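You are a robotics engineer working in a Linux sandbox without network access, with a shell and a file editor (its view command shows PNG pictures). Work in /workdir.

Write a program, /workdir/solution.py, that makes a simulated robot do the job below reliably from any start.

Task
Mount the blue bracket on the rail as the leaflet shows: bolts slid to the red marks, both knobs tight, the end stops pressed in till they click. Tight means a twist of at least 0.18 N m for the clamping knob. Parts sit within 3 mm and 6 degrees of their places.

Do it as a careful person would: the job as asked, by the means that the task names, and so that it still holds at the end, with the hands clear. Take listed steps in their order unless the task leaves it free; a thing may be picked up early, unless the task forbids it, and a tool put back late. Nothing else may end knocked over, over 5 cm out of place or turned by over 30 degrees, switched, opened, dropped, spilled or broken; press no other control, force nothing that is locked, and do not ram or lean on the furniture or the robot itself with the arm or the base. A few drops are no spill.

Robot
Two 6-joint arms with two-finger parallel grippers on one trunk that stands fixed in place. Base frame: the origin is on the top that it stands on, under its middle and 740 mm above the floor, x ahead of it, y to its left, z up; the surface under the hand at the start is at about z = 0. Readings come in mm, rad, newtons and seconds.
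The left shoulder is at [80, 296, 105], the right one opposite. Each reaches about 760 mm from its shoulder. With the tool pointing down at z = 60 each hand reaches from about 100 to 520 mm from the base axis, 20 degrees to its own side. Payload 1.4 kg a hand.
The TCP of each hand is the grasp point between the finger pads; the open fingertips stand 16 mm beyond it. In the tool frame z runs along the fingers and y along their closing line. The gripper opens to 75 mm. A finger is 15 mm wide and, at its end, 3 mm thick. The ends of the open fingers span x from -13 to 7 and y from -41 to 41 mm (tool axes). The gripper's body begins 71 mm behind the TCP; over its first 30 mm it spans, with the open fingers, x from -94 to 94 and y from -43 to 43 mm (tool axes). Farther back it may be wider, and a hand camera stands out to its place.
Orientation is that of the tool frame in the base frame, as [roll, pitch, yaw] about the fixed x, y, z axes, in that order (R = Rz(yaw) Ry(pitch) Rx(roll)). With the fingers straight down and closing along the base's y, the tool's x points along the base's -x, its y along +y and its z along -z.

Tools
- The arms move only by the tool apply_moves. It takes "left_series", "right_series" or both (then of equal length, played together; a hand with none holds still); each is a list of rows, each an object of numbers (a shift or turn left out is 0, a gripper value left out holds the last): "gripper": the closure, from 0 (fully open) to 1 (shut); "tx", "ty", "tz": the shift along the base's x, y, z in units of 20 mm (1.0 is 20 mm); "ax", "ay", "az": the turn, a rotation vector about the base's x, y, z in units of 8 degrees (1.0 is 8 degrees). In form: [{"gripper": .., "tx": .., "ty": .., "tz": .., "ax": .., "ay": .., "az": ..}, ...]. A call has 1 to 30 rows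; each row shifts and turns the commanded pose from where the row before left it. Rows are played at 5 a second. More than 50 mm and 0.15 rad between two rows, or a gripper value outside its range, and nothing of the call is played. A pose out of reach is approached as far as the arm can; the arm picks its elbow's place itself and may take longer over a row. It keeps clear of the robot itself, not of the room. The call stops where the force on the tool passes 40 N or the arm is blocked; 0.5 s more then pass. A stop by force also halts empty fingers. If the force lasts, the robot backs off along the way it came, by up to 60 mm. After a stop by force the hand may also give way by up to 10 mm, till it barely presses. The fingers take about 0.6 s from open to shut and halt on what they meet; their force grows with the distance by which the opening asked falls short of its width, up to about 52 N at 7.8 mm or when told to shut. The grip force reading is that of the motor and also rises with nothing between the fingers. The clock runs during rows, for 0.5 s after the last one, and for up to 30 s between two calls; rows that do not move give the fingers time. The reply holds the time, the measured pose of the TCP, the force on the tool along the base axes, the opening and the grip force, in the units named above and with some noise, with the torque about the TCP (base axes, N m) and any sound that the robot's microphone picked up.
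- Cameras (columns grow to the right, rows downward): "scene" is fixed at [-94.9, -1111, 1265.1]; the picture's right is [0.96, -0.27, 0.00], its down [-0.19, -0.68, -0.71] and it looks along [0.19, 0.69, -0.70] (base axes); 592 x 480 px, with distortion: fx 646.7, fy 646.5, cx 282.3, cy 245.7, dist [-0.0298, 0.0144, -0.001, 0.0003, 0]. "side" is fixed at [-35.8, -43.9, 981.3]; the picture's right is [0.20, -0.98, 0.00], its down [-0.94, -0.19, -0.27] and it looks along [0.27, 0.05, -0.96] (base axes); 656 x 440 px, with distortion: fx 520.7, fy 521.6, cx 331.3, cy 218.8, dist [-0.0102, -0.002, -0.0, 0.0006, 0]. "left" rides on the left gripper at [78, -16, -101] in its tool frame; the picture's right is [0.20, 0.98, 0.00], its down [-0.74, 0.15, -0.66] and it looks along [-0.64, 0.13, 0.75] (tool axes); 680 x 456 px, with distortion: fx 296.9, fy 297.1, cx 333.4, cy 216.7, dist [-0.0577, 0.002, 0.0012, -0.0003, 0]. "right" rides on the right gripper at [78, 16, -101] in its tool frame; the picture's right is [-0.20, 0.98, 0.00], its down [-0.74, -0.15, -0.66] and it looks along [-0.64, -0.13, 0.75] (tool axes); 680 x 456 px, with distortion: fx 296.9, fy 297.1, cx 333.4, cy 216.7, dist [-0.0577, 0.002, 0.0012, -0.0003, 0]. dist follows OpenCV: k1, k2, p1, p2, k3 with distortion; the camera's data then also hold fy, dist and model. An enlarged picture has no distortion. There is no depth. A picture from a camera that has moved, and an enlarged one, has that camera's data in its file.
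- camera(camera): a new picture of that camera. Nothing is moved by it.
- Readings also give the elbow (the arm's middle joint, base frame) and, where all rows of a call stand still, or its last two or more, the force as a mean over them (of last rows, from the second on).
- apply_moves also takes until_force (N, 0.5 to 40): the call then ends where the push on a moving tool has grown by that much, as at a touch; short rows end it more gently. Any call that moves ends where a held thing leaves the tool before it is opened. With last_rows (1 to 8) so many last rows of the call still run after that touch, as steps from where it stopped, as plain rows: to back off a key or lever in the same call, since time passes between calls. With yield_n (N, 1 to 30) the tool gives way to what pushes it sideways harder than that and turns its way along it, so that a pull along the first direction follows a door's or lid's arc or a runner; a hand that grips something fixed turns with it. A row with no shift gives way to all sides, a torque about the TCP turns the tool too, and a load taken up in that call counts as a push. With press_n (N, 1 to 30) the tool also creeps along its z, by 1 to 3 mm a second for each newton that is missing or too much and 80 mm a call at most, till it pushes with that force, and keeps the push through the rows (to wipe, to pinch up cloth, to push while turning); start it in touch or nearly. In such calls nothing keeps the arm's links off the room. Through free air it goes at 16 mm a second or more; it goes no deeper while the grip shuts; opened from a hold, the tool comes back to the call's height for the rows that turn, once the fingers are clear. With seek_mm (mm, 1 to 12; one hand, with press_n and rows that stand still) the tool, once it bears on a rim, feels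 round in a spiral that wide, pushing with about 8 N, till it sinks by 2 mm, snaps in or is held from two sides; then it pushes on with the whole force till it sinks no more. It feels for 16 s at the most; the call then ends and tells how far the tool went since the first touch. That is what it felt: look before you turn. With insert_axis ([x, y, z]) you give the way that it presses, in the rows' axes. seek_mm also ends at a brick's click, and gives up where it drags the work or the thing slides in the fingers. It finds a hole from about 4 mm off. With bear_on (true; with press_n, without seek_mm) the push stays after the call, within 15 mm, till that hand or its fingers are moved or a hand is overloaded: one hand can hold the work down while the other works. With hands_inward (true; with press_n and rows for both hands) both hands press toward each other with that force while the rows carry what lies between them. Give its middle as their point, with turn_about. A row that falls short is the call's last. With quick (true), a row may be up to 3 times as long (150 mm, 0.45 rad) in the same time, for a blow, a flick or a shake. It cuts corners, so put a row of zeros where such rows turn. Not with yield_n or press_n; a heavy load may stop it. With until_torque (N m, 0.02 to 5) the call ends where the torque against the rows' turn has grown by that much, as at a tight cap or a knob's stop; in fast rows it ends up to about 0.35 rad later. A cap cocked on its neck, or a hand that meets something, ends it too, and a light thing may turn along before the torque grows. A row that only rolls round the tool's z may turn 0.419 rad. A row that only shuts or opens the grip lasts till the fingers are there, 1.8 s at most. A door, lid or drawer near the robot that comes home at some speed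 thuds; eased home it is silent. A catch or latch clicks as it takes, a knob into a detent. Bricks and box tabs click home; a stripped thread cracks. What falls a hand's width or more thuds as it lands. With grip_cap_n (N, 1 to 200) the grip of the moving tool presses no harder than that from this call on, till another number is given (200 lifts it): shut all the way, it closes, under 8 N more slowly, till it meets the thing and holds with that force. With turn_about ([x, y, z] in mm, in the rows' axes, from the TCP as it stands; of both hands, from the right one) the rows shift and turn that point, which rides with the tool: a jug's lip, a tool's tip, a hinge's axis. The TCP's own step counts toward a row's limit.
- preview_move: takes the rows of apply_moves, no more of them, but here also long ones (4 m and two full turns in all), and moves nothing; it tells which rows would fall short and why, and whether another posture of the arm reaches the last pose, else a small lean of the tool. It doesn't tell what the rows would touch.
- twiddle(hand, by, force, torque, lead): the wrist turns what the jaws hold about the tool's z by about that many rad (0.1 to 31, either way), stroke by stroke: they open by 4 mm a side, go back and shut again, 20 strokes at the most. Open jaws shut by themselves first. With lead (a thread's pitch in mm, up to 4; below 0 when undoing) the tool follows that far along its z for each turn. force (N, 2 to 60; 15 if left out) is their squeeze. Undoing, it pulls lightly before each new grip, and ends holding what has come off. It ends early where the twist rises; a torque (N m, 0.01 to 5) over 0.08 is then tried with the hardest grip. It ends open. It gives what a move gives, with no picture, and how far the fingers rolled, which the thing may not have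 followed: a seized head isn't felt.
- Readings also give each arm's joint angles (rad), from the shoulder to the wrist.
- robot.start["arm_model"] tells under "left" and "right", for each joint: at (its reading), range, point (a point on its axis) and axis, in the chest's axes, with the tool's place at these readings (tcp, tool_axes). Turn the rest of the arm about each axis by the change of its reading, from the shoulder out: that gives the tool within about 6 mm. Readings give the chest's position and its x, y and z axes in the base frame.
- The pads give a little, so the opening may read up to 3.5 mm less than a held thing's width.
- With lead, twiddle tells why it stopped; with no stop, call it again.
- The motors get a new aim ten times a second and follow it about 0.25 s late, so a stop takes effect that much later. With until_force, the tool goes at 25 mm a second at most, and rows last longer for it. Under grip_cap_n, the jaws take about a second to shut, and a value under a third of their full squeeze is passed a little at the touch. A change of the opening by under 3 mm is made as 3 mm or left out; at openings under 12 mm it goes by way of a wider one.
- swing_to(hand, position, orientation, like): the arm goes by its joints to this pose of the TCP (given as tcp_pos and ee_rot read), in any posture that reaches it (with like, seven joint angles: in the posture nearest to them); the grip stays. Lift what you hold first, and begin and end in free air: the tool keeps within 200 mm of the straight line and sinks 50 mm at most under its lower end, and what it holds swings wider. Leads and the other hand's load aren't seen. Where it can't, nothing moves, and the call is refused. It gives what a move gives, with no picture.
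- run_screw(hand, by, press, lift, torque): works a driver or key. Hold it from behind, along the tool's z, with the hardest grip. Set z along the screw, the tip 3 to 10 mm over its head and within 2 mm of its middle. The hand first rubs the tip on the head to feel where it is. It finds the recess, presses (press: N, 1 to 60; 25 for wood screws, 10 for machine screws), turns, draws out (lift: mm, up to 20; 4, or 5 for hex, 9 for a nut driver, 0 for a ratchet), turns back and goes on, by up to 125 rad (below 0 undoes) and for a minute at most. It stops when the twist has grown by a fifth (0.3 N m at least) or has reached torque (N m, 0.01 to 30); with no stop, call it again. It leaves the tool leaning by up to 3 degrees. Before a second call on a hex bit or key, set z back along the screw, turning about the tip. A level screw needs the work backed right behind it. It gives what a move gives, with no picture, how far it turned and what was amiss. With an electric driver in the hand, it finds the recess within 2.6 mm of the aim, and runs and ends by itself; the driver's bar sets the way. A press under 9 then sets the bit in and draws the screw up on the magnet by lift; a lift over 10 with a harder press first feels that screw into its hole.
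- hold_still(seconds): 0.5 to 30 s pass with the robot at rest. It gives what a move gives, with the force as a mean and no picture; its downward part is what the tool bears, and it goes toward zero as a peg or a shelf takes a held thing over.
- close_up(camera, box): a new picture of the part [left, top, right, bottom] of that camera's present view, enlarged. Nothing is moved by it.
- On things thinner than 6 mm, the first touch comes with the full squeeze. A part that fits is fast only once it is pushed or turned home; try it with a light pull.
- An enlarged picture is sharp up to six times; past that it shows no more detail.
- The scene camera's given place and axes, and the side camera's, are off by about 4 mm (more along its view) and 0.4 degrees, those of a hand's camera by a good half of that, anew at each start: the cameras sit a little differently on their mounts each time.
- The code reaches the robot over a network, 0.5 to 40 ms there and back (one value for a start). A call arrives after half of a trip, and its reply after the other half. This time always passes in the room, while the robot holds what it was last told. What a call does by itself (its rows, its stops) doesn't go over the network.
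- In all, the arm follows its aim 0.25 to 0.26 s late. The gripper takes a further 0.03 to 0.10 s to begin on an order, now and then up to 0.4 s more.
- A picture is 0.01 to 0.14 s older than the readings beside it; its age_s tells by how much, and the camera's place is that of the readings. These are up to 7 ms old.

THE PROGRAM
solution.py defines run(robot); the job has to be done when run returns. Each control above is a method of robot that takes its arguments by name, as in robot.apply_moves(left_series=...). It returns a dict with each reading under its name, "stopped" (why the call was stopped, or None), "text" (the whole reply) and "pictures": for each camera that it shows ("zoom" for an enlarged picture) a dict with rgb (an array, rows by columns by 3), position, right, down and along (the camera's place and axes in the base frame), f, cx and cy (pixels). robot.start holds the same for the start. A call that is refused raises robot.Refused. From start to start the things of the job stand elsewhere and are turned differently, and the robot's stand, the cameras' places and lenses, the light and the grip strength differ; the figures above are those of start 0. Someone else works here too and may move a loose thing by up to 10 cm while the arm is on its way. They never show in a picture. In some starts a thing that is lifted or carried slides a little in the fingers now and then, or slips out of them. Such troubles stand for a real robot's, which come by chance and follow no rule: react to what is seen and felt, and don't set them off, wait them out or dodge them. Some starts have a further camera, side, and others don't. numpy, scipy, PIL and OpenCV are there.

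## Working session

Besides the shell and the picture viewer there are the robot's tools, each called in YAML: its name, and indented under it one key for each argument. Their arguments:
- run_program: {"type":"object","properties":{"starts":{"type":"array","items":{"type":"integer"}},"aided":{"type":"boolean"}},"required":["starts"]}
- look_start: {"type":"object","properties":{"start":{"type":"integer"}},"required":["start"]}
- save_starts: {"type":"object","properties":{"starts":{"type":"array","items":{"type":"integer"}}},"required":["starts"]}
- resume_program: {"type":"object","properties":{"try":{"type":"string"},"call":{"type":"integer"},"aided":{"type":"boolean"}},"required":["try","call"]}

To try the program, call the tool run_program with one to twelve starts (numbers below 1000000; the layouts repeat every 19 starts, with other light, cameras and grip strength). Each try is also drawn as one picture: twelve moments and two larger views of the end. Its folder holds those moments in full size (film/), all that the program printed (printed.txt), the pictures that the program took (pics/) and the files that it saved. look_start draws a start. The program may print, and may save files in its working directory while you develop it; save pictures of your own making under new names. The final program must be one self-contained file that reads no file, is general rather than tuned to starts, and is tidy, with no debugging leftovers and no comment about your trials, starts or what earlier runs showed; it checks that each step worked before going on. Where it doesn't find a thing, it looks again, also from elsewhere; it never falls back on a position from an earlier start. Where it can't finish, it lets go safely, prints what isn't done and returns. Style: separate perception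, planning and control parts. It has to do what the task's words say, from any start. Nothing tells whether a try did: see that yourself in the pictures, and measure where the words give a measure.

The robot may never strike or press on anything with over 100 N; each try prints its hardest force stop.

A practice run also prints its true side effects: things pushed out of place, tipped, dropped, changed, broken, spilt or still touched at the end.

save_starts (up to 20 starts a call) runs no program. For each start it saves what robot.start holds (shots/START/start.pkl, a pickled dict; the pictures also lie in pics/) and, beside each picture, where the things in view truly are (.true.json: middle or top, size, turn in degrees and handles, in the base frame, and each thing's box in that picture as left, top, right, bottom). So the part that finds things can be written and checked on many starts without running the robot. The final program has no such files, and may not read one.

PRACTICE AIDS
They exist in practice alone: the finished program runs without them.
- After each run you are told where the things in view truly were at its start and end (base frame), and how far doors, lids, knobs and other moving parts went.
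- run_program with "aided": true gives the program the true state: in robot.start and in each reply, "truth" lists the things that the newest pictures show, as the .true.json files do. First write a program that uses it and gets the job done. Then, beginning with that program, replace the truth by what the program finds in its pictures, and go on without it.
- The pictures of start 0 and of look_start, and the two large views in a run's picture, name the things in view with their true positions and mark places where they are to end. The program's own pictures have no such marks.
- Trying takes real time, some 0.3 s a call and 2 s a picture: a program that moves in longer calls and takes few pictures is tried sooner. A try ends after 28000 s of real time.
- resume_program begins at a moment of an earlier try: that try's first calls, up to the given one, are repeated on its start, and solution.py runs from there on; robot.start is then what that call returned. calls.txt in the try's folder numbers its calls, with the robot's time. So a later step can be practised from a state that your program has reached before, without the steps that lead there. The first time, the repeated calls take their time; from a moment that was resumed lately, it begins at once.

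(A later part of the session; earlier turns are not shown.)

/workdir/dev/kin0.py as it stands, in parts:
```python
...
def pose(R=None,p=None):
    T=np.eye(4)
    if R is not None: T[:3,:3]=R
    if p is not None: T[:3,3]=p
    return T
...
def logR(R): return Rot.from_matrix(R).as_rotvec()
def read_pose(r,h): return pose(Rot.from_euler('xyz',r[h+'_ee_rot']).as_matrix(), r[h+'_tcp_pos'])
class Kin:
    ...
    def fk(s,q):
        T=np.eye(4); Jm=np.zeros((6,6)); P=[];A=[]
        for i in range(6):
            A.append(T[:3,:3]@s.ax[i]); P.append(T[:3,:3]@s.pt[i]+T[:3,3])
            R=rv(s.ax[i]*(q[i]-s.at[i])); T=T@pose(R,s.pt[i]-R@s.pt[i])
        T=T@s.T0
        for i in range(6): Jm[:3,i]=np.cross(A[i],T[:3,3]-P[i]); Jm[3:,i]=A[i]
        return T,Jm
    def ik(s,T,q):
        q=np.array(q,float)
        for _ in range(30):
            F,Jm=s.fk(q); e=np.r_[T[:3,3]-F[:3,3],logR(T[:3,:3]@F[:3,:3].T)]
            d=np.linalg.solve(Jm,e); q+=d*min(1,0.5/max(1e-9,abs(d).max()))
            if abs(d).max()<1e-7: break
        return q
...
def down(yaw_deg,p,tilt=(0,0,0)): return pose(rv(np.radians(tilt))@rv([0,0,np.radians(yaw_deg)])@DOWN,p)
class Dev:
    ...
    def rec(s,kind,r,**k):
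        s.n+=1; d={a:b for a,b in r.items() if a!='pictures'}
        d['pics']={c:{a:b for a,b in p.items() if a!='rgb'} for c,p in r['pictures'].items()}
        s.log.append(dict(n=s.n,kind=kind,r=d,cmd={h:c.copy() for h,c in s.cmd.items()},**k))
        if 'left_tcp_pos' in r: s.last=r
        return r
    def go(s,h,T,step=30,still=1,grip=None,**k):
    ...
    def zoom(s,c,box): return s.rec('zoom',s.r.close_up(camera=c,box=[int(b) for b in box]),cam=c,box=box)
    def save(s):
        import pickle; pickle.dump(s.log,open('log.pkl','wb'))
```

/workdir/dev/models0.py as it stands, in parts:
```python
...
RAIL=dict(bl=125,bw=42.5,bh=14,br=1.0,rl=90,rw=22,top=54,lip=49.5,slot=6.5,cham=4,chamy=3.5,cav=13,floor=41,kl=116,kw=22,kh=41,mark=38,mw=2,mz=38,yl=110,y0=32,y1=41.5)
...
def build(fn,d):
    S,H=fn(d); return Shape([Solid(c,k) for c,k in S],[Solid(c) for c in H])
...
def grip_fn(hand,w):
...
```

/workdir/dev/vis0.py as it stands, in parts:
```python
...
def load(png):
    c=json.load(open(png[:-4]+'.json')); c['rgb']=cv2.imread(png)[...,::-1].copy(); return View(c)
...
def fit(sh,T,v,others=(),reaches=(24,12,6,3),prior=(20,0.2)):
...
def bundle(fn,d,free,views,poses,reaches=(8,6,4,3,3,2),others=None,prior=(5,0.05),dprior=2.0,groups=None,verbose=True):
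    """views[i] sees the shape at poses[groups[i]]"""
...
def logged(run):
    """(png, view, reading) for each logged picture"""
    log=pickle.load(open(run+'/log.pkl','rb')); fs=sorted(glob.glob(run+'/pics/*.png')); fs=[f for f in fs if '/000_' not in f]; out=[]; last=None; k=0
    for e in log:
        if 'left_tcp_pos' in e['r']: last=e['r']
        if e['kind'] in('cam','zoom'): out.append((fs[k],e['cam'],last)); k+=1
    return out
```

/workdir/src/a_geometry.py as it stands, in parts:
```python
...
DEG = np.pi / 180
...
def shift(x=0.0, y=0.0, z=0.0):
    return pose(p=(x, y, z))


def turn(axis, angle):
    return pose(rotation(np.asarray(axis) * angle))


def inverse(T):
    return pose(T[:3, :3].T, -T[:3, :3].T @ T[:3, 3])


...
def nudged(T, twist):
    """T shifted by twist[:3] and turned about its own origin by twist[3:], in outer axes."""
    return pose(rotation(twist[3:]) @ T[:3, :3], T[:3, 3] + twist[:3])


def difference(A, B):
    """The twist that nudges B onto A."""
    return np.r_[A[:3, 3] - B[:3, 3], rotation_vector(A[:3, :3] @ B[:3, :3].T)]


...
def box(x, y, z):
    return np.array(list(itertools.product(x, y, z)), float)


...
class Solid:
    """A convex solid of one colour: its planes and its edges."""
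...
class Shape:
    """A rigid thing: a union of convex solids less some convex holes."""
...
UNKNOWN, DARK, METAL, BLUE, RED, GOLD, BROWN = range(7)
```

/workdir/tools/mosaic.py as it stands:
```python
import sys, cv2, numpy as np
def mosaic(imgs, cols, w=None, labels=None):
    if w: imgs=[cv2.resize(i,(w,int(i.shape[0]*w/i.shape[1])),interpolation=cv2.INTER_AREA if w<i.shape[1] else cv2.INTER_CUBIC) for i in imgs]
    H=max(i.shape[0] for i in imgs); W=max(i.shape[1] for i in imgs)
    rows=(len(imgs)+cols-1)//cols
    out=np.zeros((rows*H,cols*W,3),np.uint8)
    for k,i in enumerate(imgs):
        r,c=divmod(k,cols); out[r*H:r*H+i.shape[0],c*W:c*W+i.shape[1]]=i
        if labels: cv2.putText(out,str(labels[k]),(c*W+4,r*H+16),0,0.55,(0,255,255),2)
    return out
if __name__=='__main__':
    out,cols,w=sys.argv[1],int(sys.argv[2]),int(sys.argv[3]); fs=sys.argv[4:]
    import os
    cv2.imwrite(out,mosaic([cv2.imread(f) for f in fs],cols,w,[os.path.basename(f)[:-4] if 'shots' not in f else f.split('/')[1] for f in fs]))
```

View /workdir/view/m.png

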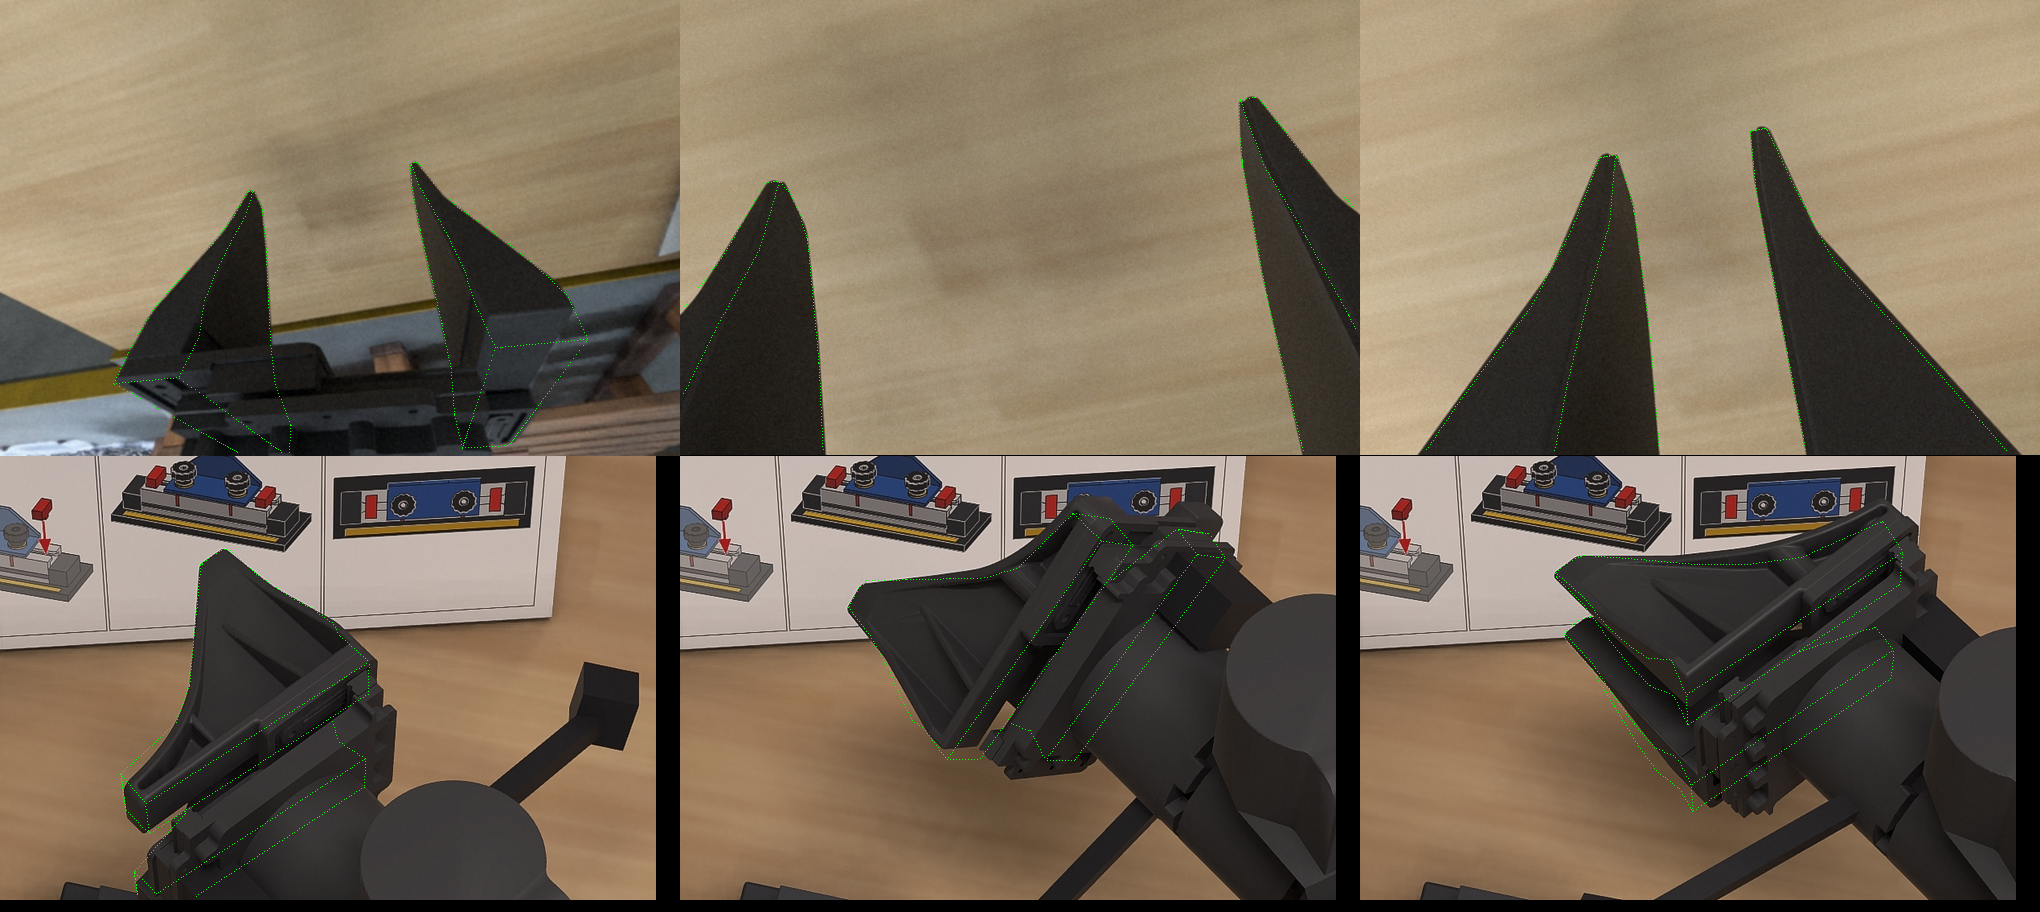

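```bash
cd /workdir; cat >> dev/models0.py <<'EOF'
import pickle
FING=pickle.load(open('/workdir/dev/fing1.pkl','rb'))
def gripper(w):
    S,_=grip_fn('',w)(FING); S.append((box((-60,12),(-48,48),(-62,-100)),DARK))
    return Shape([Solid(c,k) for c,k in S])
EOF
cat > dev/t5.py <<'EOF'
from vis0 import *
from models0 import *
d,fs,groups,poses=pickle.load(open('dev/railfit.pkl','rb'))
info={f:(c,r) for run in('runs/006_start0','runs/007_start0') for f,c,r in logged(run)}
views=[load(f) for f in fs]; G=gripper(75)
others=[[(G,read_pose(info[f][1],info[f][0]))] if f in info else [] for f in fs]
poses[10]=poses[11]
d.update(rl=90,lip=50,br=1.6); free=[k for k in d if k not in('rl','top','br','mz')]
d,poses=bundle(rail_pts,d,free,views,poses,groups=groups,reaches=(6,4,3,2,2),others=others)
out=[(info[f],views[i].pose,poses[groups[i]]) for i,f in enumerate(fs[:17]) if f in info]
pickle.dump(out,open('dev/kinobs.pkl','wb'))
EOF
python3 dev/t5.py
cat > dev/t6.py <<'EOF'
from vis0 import *
obs=pickle.load(open('dev/kinobs.pkl','rb')); st=pickle.load(open('shots/0/start.pkl','rb'))
K={h:Kin(st,h) for h in('left','right')}; D=[]
for (h,r),C,T in obs:
    Tr=read_pose(r,h); q=K[h].ik(Tr,np.array(r[h+'_joint angles'])[J]); D.append((h,q,inverse(Tr)@C,inverse(C)@T,r))
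def grav(k,q):
    T,Jm=k.fk(q); return np.array([0,0,Jm[2,1],Jm[2,2],0,0])*0+np.r_[0,Jm[2,1:]]/300
def res(x,sag,show=False):
    rail=shift(198+x[0],47+x[1],0)@turn(Z,179*DEG+x[2]); out=[]
    for h,q,M,O,r in D:
        p=x[3:21] if h=='left' else x[21:39]
        T=K[h].fk(q+p[:6]+sag*p[12:]*grav(K[h],q))[0]; Tt=rail@inverse(O)@inverse(nudged(M,p[6:12]))
        e=difference(Tt,T); out.append(e*[1,1,1,300,300,300])
        if show: print(h,e[:3],e[3:]/DEG,(K[h].ik(Tt,q)-q-p[:6]-sag*p[12:]*grav(K[h],q))*1000)
    pr=np.r_[[1/.04]*6,[1/1.5]*3,[1/.004]*3,[1/.03]*6]*.3
    return np.r_[np.ravel(out),x[:3]*[.5,.5,50],x[3:21]*pr,x[21:]*pr]
for sag in(0,1):
    s=least_squares(res,np.zeros(39),args=(sag,),x_scale='jac'); res(s.x,sag,True); print(s.x[:3])
    for p in(s.x[3:21],s.x[21:]): print(p[:6]*1000,p[6:9],p[9:12]/DEG,p[12:]*1000)
EOF
python3 dev/t6.py
```

```text
bl=124.81(0.07) bw=42.16(0.04) bh=14.31(0.09) rw=22.38(0.02) lip=49.75(0.06) slot=5.49(0.02) cham=3.91(0.21) chamy=1.97(0.08) cav=14.30(0.08) floor=41.25(0.11) kl=115.72(0.04) kw=22.30(0.03) kh=41.42(0.05) mark=38.04(0.04) mw=1.95(0.04) yl=109.97(0.08) y0=28.80(0.04) y1=39.04(0.04)
[0.67 0.73 0.65 0.63 0.54 0.67 0.63 0.66 0.57 0.66 0.59 0.57 0.62 0.48 0.58 0.72 0.64 0.63 0.64 0.68 0.62 0.61 0.69 0.56 0.54]
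left [-0.02 -0.27 -0.11] [-0.3 -0.3  0.1] [ 0.85 -6.24  6.55 -7.76  0.78  2.62]
left [0.17 1.02 0.66] [-0.09  0.13  0.23] [-3.98 -3.44  1.63  1.69 -2.74 -0.01]
left [ 0.83  0.06 -1.36] [0.09 0.   0.01] [-2.68  3.39  2.13 -3.94  0.61 -2.42]
right [ 1.63 -1.71 -0.18] [-0.04  0.08 -0.  ] [-5.86 -2.1   4.03 -0.53 -1.42 -5.73]
left [-0.31  0.99 -1.83] [ 0.39  0.5  -0.25] [-4.53  3.03  4.33 -2.63 -7.72 -9.48]
left [-1.14 -0.66 -0.35] [-0.04 -0.43  0.01] [ 8.3  -3.59  3.91 -4.61  6.09  8.63]
left [-0.58 -0.79  0.38] [-0.04 -0.09 -0.05] [ 3.97 -0.19 -1.49  0.18  0.79  3.18]
left [ 0.7  -0.85  0.42] [ 0.33  0.2  -0.27] [  0.76   9.73 -10.08   7.14   0.71  -3.86]
left [-0.39 -0.7   1.32] [-0.26 -0.15 -0.04] [ 2.01 -4.26 -1.57  0.69 -1.32  1.24]
left [0.81 0.62 0.46] [ 0.11 -0.05  0.36] [-2.46  1.64 -3.45  2.88  1.62  3.87]
left [-0.14 -0.36  0.12] [ 0.13 -0.02  0.03] [ 1.93  2.23 -3.01  2.34  1.59  2.49]
right [0.56 0.47 0.69] [-0.35  0.07 -0.15] [ -0.66   8.61 -13.55  10.95   1.26   1.92]
right [-2.1   0.24 -0.17] [ 0.49 -0.33 -0.17] [  6.67 -11.27  14.04 -13.19   2.37   9.54]
right [-0.06  0.35  0.29] [-0.12 -0.11  0.03] [ 1.78  2.45 -4.51  3.27  2.67  1.05]
right [-0.38  0.3  -0.08] [0.16 0.08 0.12] [ 0.27 -1.07  2.2  -3.33 -2.27 -1.75]
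right [-0.27  0.28 -0.42] [-0.15  0.16  0.16] [ 0.33  3.8  -3.97  3.68 -1.71 -2.47]
[2.74 4.06 0.02]
[-27.62   1.94  27.88 -10.34 -17.83 -40.72] [-3.75  2.64  0.48] [-0.21  0.06 -0.08] [ 0. -0. -0.  0. -0.  0.]
[ 30.49 -11.95  19.5  -72.11 -21.31  57.69] [ 2.07  1.69 -3.38] [ 0.01  0.02 -0.03] [0. 0. 0. 0. 0. 0.]
left [ 0.13 -0.05 -0.29] [-0.28 -0.14  0.09] [-0.99 -4.66  6.01 -6.77 -1.12  0.63]
left [ 0.2   1.44 -0.14] [0.04 0.23 0.22] [-4.9  -1.86  3.39  1.11 -3.13 -1.01]
left [ 1.02  0.23 -0.86] [0.04 0.14 0.01] [-5.07  2.74  1.2  -2.25 -1.84 -4.95]
right [ 1.67 -1.62  0.25] [ 0.09  0.03 -0.  ] [-5.93 -4.2   5.25 -2.06 -1.6  -5.74]
left [ 0.6   0.23 -0.5 ] [ 0.29  0.19 -0.23] [-4.28  3.65 -1.26  0.08 -2.69 -8.8 ]
left [-1.13 -0.38 -0.31] [-0.06 -0.39  0.  ] [ 7.34 -4.45  4.78 -4.51  5.33  7.52]
left [-0.92 -0.62  0.43] [-0.1  -0.14 -0.06] [ 4.79 -2.65  0.64 -0.88  1.    3.86]
left [-0.38  0.13  0.5 ] [ 0.3   0.16 -0.28] [ 2.14  3.43 -4.26  6.74  0.73 -2.66]
left [-0.84 -0.6   1.28] [-0.28 -0.21 -0.05] [ 3.1  -6.54  0.98 -0.53 -0.98  2.19]
left [ 1.05 -0.05  0.04] [ 0.12 -0.04  0.35] [-1.95  4.47 -5.2   1.97  1.67  4.23]
left [ 0.21 -1.24 -0.07] [0.09 0.01 0.02] [ 2.22  5.61 -6.4   2.18  0.72  2.58]
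right [0.62 0.57 0.4 ] [-0.38  0.09 -0.15] [ -0.81   9.73 -13.82  10.79   1.08   1.8 ]
right [-2.04  0.12 -0.74] [ 0.36 -0.26 -0.17] [  6.31  -8.74  13.39 -12.53   2.24   9.19]
right [-0.03  0.47 -0.06] [-0.18 -0.1   0.03] [ 1.92  3.92 -4.92  3.24  2.84  1.19]
right [-0.5   0.33  0.15] [0.16 0.05 0.13] [ 0.81 -1.18  1.36 -2.52 -1.82 -1.26]
right [-0.26  0.23  0.14] [-0.09  0.15  0.17] [ 0.17  2.59 -4.47  4.38 -1.92 -2.69]
[2.4  3.23 0.02]
[-24.58  23.47 -12.69  -2.16 -16.34 -35.67] [-3.    2.67  2.17] [-0.12  0.28 -0.07] [  0.    23.86 -39.86 -18.46 -35.8   14.06]
[ 30.36 -36.66  26.39 -72.33 -21.63  55.86] [ 2.18  1.7  -3.12] [ 0.03  0.24 -0.03] [ -0.   -18.43   3.42 -15.71 -23.5   -0.59]
```

```bash
cd /workdir
cat > solution.py <<'EOF'
import sys; sys.path.insert(0,'/workdir/dev')
from kin0 import *
def run(robot):
    d=Dev(robot); k=Kin(robot.start,'left')
    d.go('left',down(0,[300,290,130]))
    T=down(-20,[150,60,110]); r=d.go('left',down(-20,[170,90,115])); r=d.go('left',T)
    q0=k.ik(T,np.array(r['left_joint angles'])[J]); s=np.array([1,1,-1,1,-1,1.])
    seq=list(range(0,43,6))+list(range(36,-43,-6))+list(range(-36,7,6))
    for a in seq:
        d.go('left',k.fk(q0+s*a/1000)[0],still=0); d.zoom('left',[170,20,510,248])
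    # decaying dither about q0
    for rep in range(6):
        sg=1 if rep%2 else -1
        d.go('left',k.fk(q0+sg*s*0.05)[0],still=0)
        amp=np.array([.022,.034,.03,.024,.024,.024]); rows=[]; C=d.cmd['left']; n=(12,12,12,12,6,6)[rep]; hold=(1,1,2,2,2,2)[rep]
        for i in range(n+1):
            N=k.fk(q0+s*amp*(1-i/n)*(-1)**i*-sg)[0]
            rows.append(dict(zip(('tx','ty','tz','ax','ay','az'),map(float,np.r_[(N[:3,3]-C[:3,3])/20,np.degrees(logR(N[:3,:3]@C[:3,:3].T))/8])))); C=N
            rows+=[dict(tx=0)]*(hold-1)
        d.cmd['left']=C; d.rec('move',robot.apply_moves(left_series=rows,quick=True)); d.zoom('left',[170,20,510,248])
    d.save()
EOF
```

```text
(no output)
```

run_program:
  starts: [0]

```text
start 0: the program ran to its end; ended at 57 s after 81 calls; force stops 0; side effects: none; picture: runs/010_start0/film.png
truly, at the start (base frame, mm): slotted rail middle [198.0, 47.0, 27.0], turned 179.0 degrees; angle bracket middle [297.0, -205.0, 35.0], turned -90.0 degrees; short slot bolt middle [326.0, 322.0, 28.0], turned 74.0 degrees; gold washer middle [226.0, 305.0, 23.0], turned -111.0 degrees; short slot bolt middle [286.0, 302.0, 28.0], turned -78.0 degrees; gold washer middle [201.0, 239.0, 23.0], turned -111.0 degrees; clamping knob middle [209.0, -149.0, 24.0], turned -54.0 degrees; end stop middle [237.0, -315.0, 24.0], turned -90.0 degrees; clamping knob middle [236.0, -262.0, 24.0], turned 109.0 degrees; end stop middle [297.0, -315.0, 24.0], turned -90.0 degrees; rail leaflet middle [540.0, 120.0, 133.0], turned -74.0 degrees; bracket board middle [265.0, -240.0, 10.0], turned -90.0 degrees; short bolt board middle [250.0, 285.0, 12.0], turned -111.0 degrees
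truly, at the end (base frame, mm): slotted rail middle [198.0, 47.0, 27.0], turned 179.0 degrees; angle bracket middle [297.0, -205.0, 35.0], turned -90.0 degrees; short slot bolt middle [326.0, 322.0, 28.0], turned 74.0 degrees; gold washer middle [226.0, 305.0, 23.0], turned -111.0 degrees; short slot bolt middle [286.0, 302.0, 28.0], turned -78.0 degrees; gold washer middle [201.0, 239.0, 23.0], turned -111.0 degrees; clamping knob middle [209.0, -149.0, 24.0], turned -54.0 degrees; end stop middle [237.0, -315.0, 24.0], turned -90.0 degrees; clamping knob middle [236.0, -262.0, 24.0], turned 109.0 degrees; end stop middle [297.0, -315.0, 24.0], turned -90.0 degrees; bracket board middle [265.0, -240.0, 10.0], turned -90.0 degrees; short bolt board middle [250.0, 285.0, 12.0], turned -111.0 degrees; rail leaflet middle [540.0, 120.0, 133.0], turned -74.0 degrees
```

```bash
cd /workdir; cat >> dev/models0.py <<'EOF'
RAIL.update(bl=124.8,bw=42.2,bh=14.3,br=1.6,rw=22.4,lip=49.75,slot=5.5,cham=4,chamy=2,cav=14.3,floor=41.4,kl=115.7,kw=22.3,kh=41.4,mark=38,mw=2,yl=110,y0=28.8,y1=39)
EOF
cat > dev/t7.py <<'EOF'
from vis0 import *
from models0 import *
import matplotlib
EOF
python3 dev/t7.py 2>&1 | tail -1
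cat > dev/t7.py <<'EOF'
from vis0 import *
from models0 import *
run=sorted(glob.glob('runs/*'))[-1]; st=pickle.load(open('shots/0/start.pkl','rb')); k=Kin(st,'left')
log=[e for e in pickle.load(open(run+'/log.pkl','rb')) if e['kind']=='zoom']; rail=build(rail_pts,RAIL); G=gripper(75)
off=np.array([-27.62,1.94,27.88,-10.34,-17.83,-40.72])/1000; dm=np.r_[-3.75,2.64,0.48,np.array([-0.21,0.06,-0.08])*DEG]
W=shift(200.74,51.06,0)@turn(Z,179*DEG+0.0177); rows=[]
for (f,c,r),e in zip(logged(run),log):
    v=load(f); Tr=read_pose(r,'left'); q=k.ik(Tr,np.array(r['left_joint angles'])[J]); M=nudged(inverse(Tr)@v.pose,dm); Tt=k.fk(q+off)[0]; v.pose=Tt@M
    T,sc=fit(rail,W,v,[(G,Tt)],reaches=(16,8,4,2,2)); Tt=W@inverse(T)@Tt
    qt=k.ik(Tt,q)-off; qc=k.ik(e['cmd']['left'],q); rows.append((qc,q,qt,Tt))
np.set_printoptions(precision=0,floatmode='fixed')
q0=rows[0][0]
for qc,q,qt,Tt in rows: print('%4.0f'%((qc-q0)[0]*1000),'read',(q-q0)*1000,'true-read',(qt-q)*1000,np.array2string(Tt[:3,3]-rows[0][3][:3,3],precision=1))
EOF
python3 dev/t7.py
```

```text
ModuleNotFoundError: No module named 'matplotlib'
   0 read [ -5. -15.  19.   8. -11. -11.] true-read [-0. -1.  2. -1. -1. -2.] [0.0 0.0 0.0]
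   6 read [ -3.  -6.  11.   9. -11. -10.] true-read [-0.  0.  2. -2. -1. -2.] [ 0.6 -2.0 -0.6]
  12 read [  4.  -1.   5.   9. -12.   1.] true-read [-0. -2.  3. -4.  1. -2.] [-0.4 -4.4 -0.3]
  18 read [ 11.   6.  -3.  11. -13.   5.] true-read [-0. -1.  3. -5.  2. -2.] [-1.0 -7.1 -0.4]
  24 read [ 15.  10.  -6.  13. -14.   8.] true-read [ 0. -3.  4. -6.  3. -1.] [-2.0 -7.6 -0.3]
  30 read [ 23.  18. -12.  18. -15.  17.] true-read [-0. -1.  3. -6.  3. -1.] [-3.6 -9.3 -0.9]
  36 read [ 24.  21. -16.  24. -26.  20.] true-read [ 1. -0.  2. -6.  5.  1.] [ -5.9 -10.5  -0.1]
  42 read [ 35.  26. -22.  27. -29.  24.] true-read [ 0. -1.  3. -6.  3. -2.] [ -8.5 -12.4   0.2]
  36 read [ 34.  27. -23.  30. -28.  28.] true-read [ 1. -1.  4. -7.  3. -1.] [ -8.9 -11.9   0.2]
  30 read [ 31.  25. -21.  28. -28.  27.] true-read [ 5. -0.  2. -5.  2.  1.] [ -9.1 -12.1   0.3]
  24 read [ 29.  25. -21.  26. -27.  27.] true-read [ 7. -0.  2. -4.  1.  1.] [ -8.9 -12.0   0.3]
  18 read [ 27.  25. -23.  26. -25.  27.] true-read [ 8. -0.  2. -2. -0.  1.] [ -8.7 -12.2   0.6]
  12 read [ 17.  25. -22.  25. -25.  20.] true-read [ 7.  0.  2. -3. -0.  1.] [ -5.8 -10.9   0.4]
   6 read [ 14.  25. -17.  14. -20.  19.] true-read [ 7.  1.  1. -2. -0.  1.] [ -3.8 -11.5  -1.4]
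   0 read [  7.  24. -16.  12. -14.   8.] true-read [ 7.  2.  0. -1. -2.  1.] [ -0.9 -10.3  -1.5]
  -6 read [ -1.  15.  -8.   7. -11.   3.] true-read [ 6.  2.  2. -1. -2. -0.] [ 1.0 -8.1 -1.7]
 -12 read [-6. 12. -5.  2. -1. -4.] true-read [ 6.  3. -1.  0. -2. -1.] [ 3.8 -7.1 -1.8]
 -18 read [-8.  5.  4. -5.  7. -4.] true-read [ 5.  2.  0. -1. -2. -1.] [ 5.2 -5.7 -2.6]
 -24 read [-18.  -2.   9. -12.   9. -17.] true-read [ 5.  1.  2. -2. -2. -0.] [ 8.3 -4.1 -2.7]
 -30 read [-24.  -5.  16. -18.  16. -20.] true-read [ 7.  2. -1. -0. -2. -0.] [10.2 -3.0 -3.3]
 -36 read [-29. -12.  21. -23.  21. -29.] true-read [ 6.  0.  1. -1. -2. -0.] [12.3 -1.1 -3.4]
 -42 read [-38. -19.  26. -29.  26. -34.] true-read [ 7.  0.  2. -1. -2.  1.] [14.8  0.3 -3.4]
 -36 read [-35. -22.  32. -35.  32. -34.] true-read [ 3.  0.  0. -0. -1.  0.] [16.0  1.1 -4.1]
 -30 read [-33. -20.  31. -33.  31. -34.] true-read [ 1. -0.  0. -0.  1. -1.] [16.1  1.2 -4.0]
 -24 read [-33. -20.  31. -32.  29. -33.] true-read [ 0. -0.  1. -1.  2. -2.] [16.2  1.3 -4.1]
 -18 read [-29. -19.  30. -31.  27. -33.] true-read [ 1.  0.  1. -3.  3. -1.] [15.2  0.5 -4.2]
 -12 read [-25. -20.  29. -24.  24. -30.] true-read [-0. -1.  3. -5.  3. -2.] [13.3  1.1 -3.9]
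  -6 read [-18. -18.  26. -19.  16. -26.] true-read [-0. -1.  2. -4.  3. -2.] [10.1 -0.1 -2.8]
   0 read [ -6. -13.  18. -12.  16. -12.] true-read [-0. -1.  2. -5.  2. -3.] [ 7.6 -2.4 -2.3]
   6 read [ -5. -10.  17. -10.   5. -10.] true-read [-1. -1.  2. -4.  2. -3.] [ 5.8 -3.2 -2.1]
  -0 read [ -6.  -4.  11.  -7.   8. -10.] true-read [ 2.  0.  1. -2.  1. -3.] [ 5.9 -3.8 -2.1]
  -0 read [ 2. 15. -6.  5. -5.  3.] true-read [ 5.  0.  2. -3. -1. -1.] [ 1.3 -7.9 -2.2]
  -0 read [-3.  6.  2. -2.  1. -5.] true-read [ 3.  0.  2. -2. -0. -1.] [ 4.0 -5.8 -2.4]
   0 read [-1.  3.  4. -1.  1. -3.] true-read [ 0.  0.  1. -3. -1. -3.] [ 4.1 -5.6 -1.9]
   0 read [-3.  2.  7. -4.  1. -4.] true-read [ 4.  1.  2. -3.  1. -2.] [ 3.7 -5.3 -2.8]
  -0 read [-1.  7.  2. -2.  1. -3.] true-read [ 1.  0.  2. -3. -0. -2.] [ 4.2 -6.1 -2.5]
```

```bash
cd /workdir
cat > solution.py <<'EOF'
import sys; sys.path.insert(0,'/workdir/dev')
from kin0 import *
def run(robot):
    d=Dev(robot); T=robot.start['truth']
    if isinstance(T,dict): T=T.get('things',T)
    done=set()
    for t in sorted(T,key=lambda t:-t['centre'][1]):
        key=(t['name'],t.get('tilt'))
        if t['name'] not in('angle bracket','short slot bolt','gold washer','clamping knob','end stop') or key in done: continue
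        done.add(key); p=np.array(t['centre']); h='left' if p[1]>50 else 'right'
        a=np.degrees(np.arctan2(p[1]-(300 if h=='left' else -300),p[0]-60))
        for yaw,back,z in ((a-70,0,95),(a+70,0,95),(a,60,70)):
            if back and p[0]<220: back=0
            big=t['name']=='angle bracket'
            u=np.array([np.cos(np.radians(yaw)),np.sin(np.radians(yaw)),0])
            d.go(h,down(yaw,np.r_[p[:2],120]-u*back)); r=d.go(h,down(yaw,np.r_[p[:2],z+20*big]-u*back))
            Tr=read_pose(r,h); s=robot.start['pictures'][h]; M=np.linalg.inv(read_pose(robot.start,h))@pose(np.array([s['right'],s['down'],s['along']]).T,s['position'])
            q=(np.linalg.inv(Tr@M)@np.r_[p,1])[:3]; x,y=q[:2]/q[2]*s['f']+(s['cx'],s['cy']); w=170 if big else 100
            y=max(y,w*.67); d.zoom(h,[x-w,y-w*.67,x+w,y+w*.67]); d.log[-1]['thing']=t
            d.go(h,down(yaw,np.r_[p[:2],120]-u*back))
    d.save()
EOF
```

```text
(no output)
```

run_program:
  starts: [8,13]
  aided: true

```text
start 8: the program ran to its end; ended at 110 s after 84 calls; force stops 0; side effects: none; picture: runs/011_start8/film.png
truly, at the start (base frame, mm): slotted rail middle [242.0, 42.0, 27.0], turned 176.0 degrees; angle bracket middle [296.0, -122.0, 35.0], turned -91.0 degrees; short slot bolt middle [312.0, 478.0, 28.0], turned -96.0 degrees; gold washer middle [263.0, 389.0, 23.0], turned -70.0 degrees; short slot bolt middle [310.0, 433.0, 28.0], turned 7.0 degrees; gold washer middle [287.0, 323.0, 23.0], turned -70.0 degrees; clamping knob middle [154.0, -60.0, 12.0], turned 53.0 degrees; end stop middle [233.0, -231.0, 24.0], turned -91.0 degrees; clamping knob middle [223.0, -155.0, 24.0], turned -91.0 degrees; end stop middle [345.0, -232.0, 7.0], turned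 -6.0 degrees; short bolt board middle [295.0, 390.0, 12.0], turned -70.0 degrees; rail leaflet middle [531.0, 122.0, 133.0], turned -88.0 degrees; bracket board middle [263.0, -157.0, 10.0], turned -91.0 degrees; blue cloth middle [135.0, -582.0, 20.0], its own corners [[141.0, -462.0, 1.0], [179.0, -574.0, 3.0], [58.0, -640.0, 1.0], [79.0, -515.0, 1.0]], 29% lying open
truly, at the end (base frame, mm): slotted rail middle [242.0, 42.0, 27.0], turned 176.0 degrees; angle bracket middle [296.0, -122.0, 35.0], turned -91.0 degrees; short slot bolt middle [312.0, 478.0, 28.0], turned -96.0 degrees; gold washer middle [263.0, 389.0, 23.0], turned -70.0 degrees; short slot bolt middle [310.0, 433.0, 28.0], turned 7.0 degrees; gold washer middle [287.0, 323.0, 23.0], turned -70.0 degrees; clamping knob middle [154.0, -60.0, 12.0], turned 53.0 degrees; end stop middle [233.0, -231.0, 24.0], turned -91.0 degrees; clamping knob middle [223.0, -155.0, 24.0], turned -91.0 degrees; end stop middle [345.0, -232.0, 7.0], turned -6.0 degrees; short bolt board middle [295.0, 390.0, 12.0], turned -70.0 degrees; bracket board middle [263.0, -157.0, 10.0], turned -91.0 degrees; blue cloth middle [135.0, -582.0, 20.0], its own corners [[141.0, -462.0, 1.0], [179.0, -574.0, 3.0], [58.0, -640.0, 1.0], [79.0, -515.0, 1.0]], 29% lying open; rail leaflet middle [531.0, 122.0, 133.0], turned -88.0 degrees
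70 !! None ["right hand out of reach, approached as far as the arm can: row 2 (row 2: the arm would meet the robot's body; short by 12.0 mm and 0.0 rad)"]

start 13: the program ran to its end; ended at 112 s after 84 calls; force stops 0; side effects: none; picture: runs/011_start13/film.png
truly, at the start (base frame, mm): slotted rail middle [236.0, 40.0, 27.0], turned -4.0 degrees; angle bracket middle [325.0, -260.0, 35.0], turned 139.0 degrees; short slot bolt middle [326.0, 254.0, 28.0], turned 96.0 degrees; gold washer middle [238.0, 246.0, 23.0], turned -87.0 degrees; short slot bolt middle [223.0, 111.0, 6.0], turned -90.0 degrees; gold washer middle [242.0, 176.0, 23.0], turned -87.0 degrees; clamping knob middle [184.0, -192.0, 15.0], turned -90.0 degrees; end stop middle [237.0, -365.0, 24.0], turned -90.0 degrees; clamping knob middle [225.0, -289.0, 24.0], turned -90.0 degrees; end stop middle [297.0, -365.0, 24.0], turned -90.0 degrees; bracket board middle [265.0, -290.0, 10.0], turned -90.0 degrees; short bolt board middle [269.0, 238.0, 12.0], turned -87.0 degrees; rail leaflet middle [532.0, -20.0, 133.0], turned -99.0 degrees
truly, at the end (base frame, mm): slotted rail middle [236.0, 40.0, 27.0], turned -4.0 degrees; angle bracket middle [325.0, -260.0, 35.0], turned 139.0 degrees; short slot bolt middle [326.0, 254.0, 28.0], turned 96.0 degrees; gold washer middle [238.0, 246.0, 23.0], turned -87.0 degrees; short slot bolt middle [223.0, 111.0, 6.0], turned -90.0 degrees; gold washer middle [242.0, 176.0, 23.0], turned -87.0 degrees; clamping knob middle [184.0, -192.0, 15.0], turned -90.0 degrees; end stop middle [237.0, -365.0, 24.0], turned -90.0 degrees; clamping knob middle [225.0, -289.0, 24.0], turned -90.0 degrees; end stop middle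 [297.0, -365.0, 24.0], turned -90.0 degrees; short bolt board middle [269.0, 238.0, 12.0], turned -87.0 degrees; bracket board middle [265.0, -290.0, 10.0], turned -90.0 degrees; rail leaflet middle [532.0, -20.0, 133.0], turned -99.0 degrees; blue cloth middle [135.0, -732.0, 20.0], its own corners [[141.0, -612.0, 1.0], [179.0, -724.0, 3.0], [58.0, -790.0, 1.0], [79.0, -665.0, 1.0]], 29% lying open
22 !! None ["left hand out of reach, approached as far as the arm can: row 2 (row 2: the arm would meet the robot's body; short by 9.0 mm and 0.0 rad)"]
70 !! None ["right hand out of reach, approached as far as the arm can: row 1 (row 1: the arm would meet the robot's body; short by 5.0 mm and 0.0 rad)"]
```

```bash
cd /workdir; ls -d runs/* | tail -2; for d in $(ls -d runs/* | tail -2); do stat -c '%y %n' $d/solution.py $d/film.png; done; d=$(ls -d runs/*start8 | tail -1); python3 tools/mosaic.py view/m.png 6 340 $(ls $d/pics/*zoom.png); d=$(ls -d runs/*start13 | tail -1); python3 tools/mosaic.py view/m2.png 6 340 $(ls $d/pics/*zoom.png)
```

```text
runs/011_start13
runs/011_start8
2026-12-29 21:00:11.614856393 +0000 runs/011_start13/solution.py
1970-01-01 00:00:00.000000000 +0000 runs/011_start13/film.png
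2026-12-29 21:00:11.154626417 +0000 runs/011_start8/solution.py
1970-01-01 00:00:00.000000000 +0000 runs/011_start8/film.png
```

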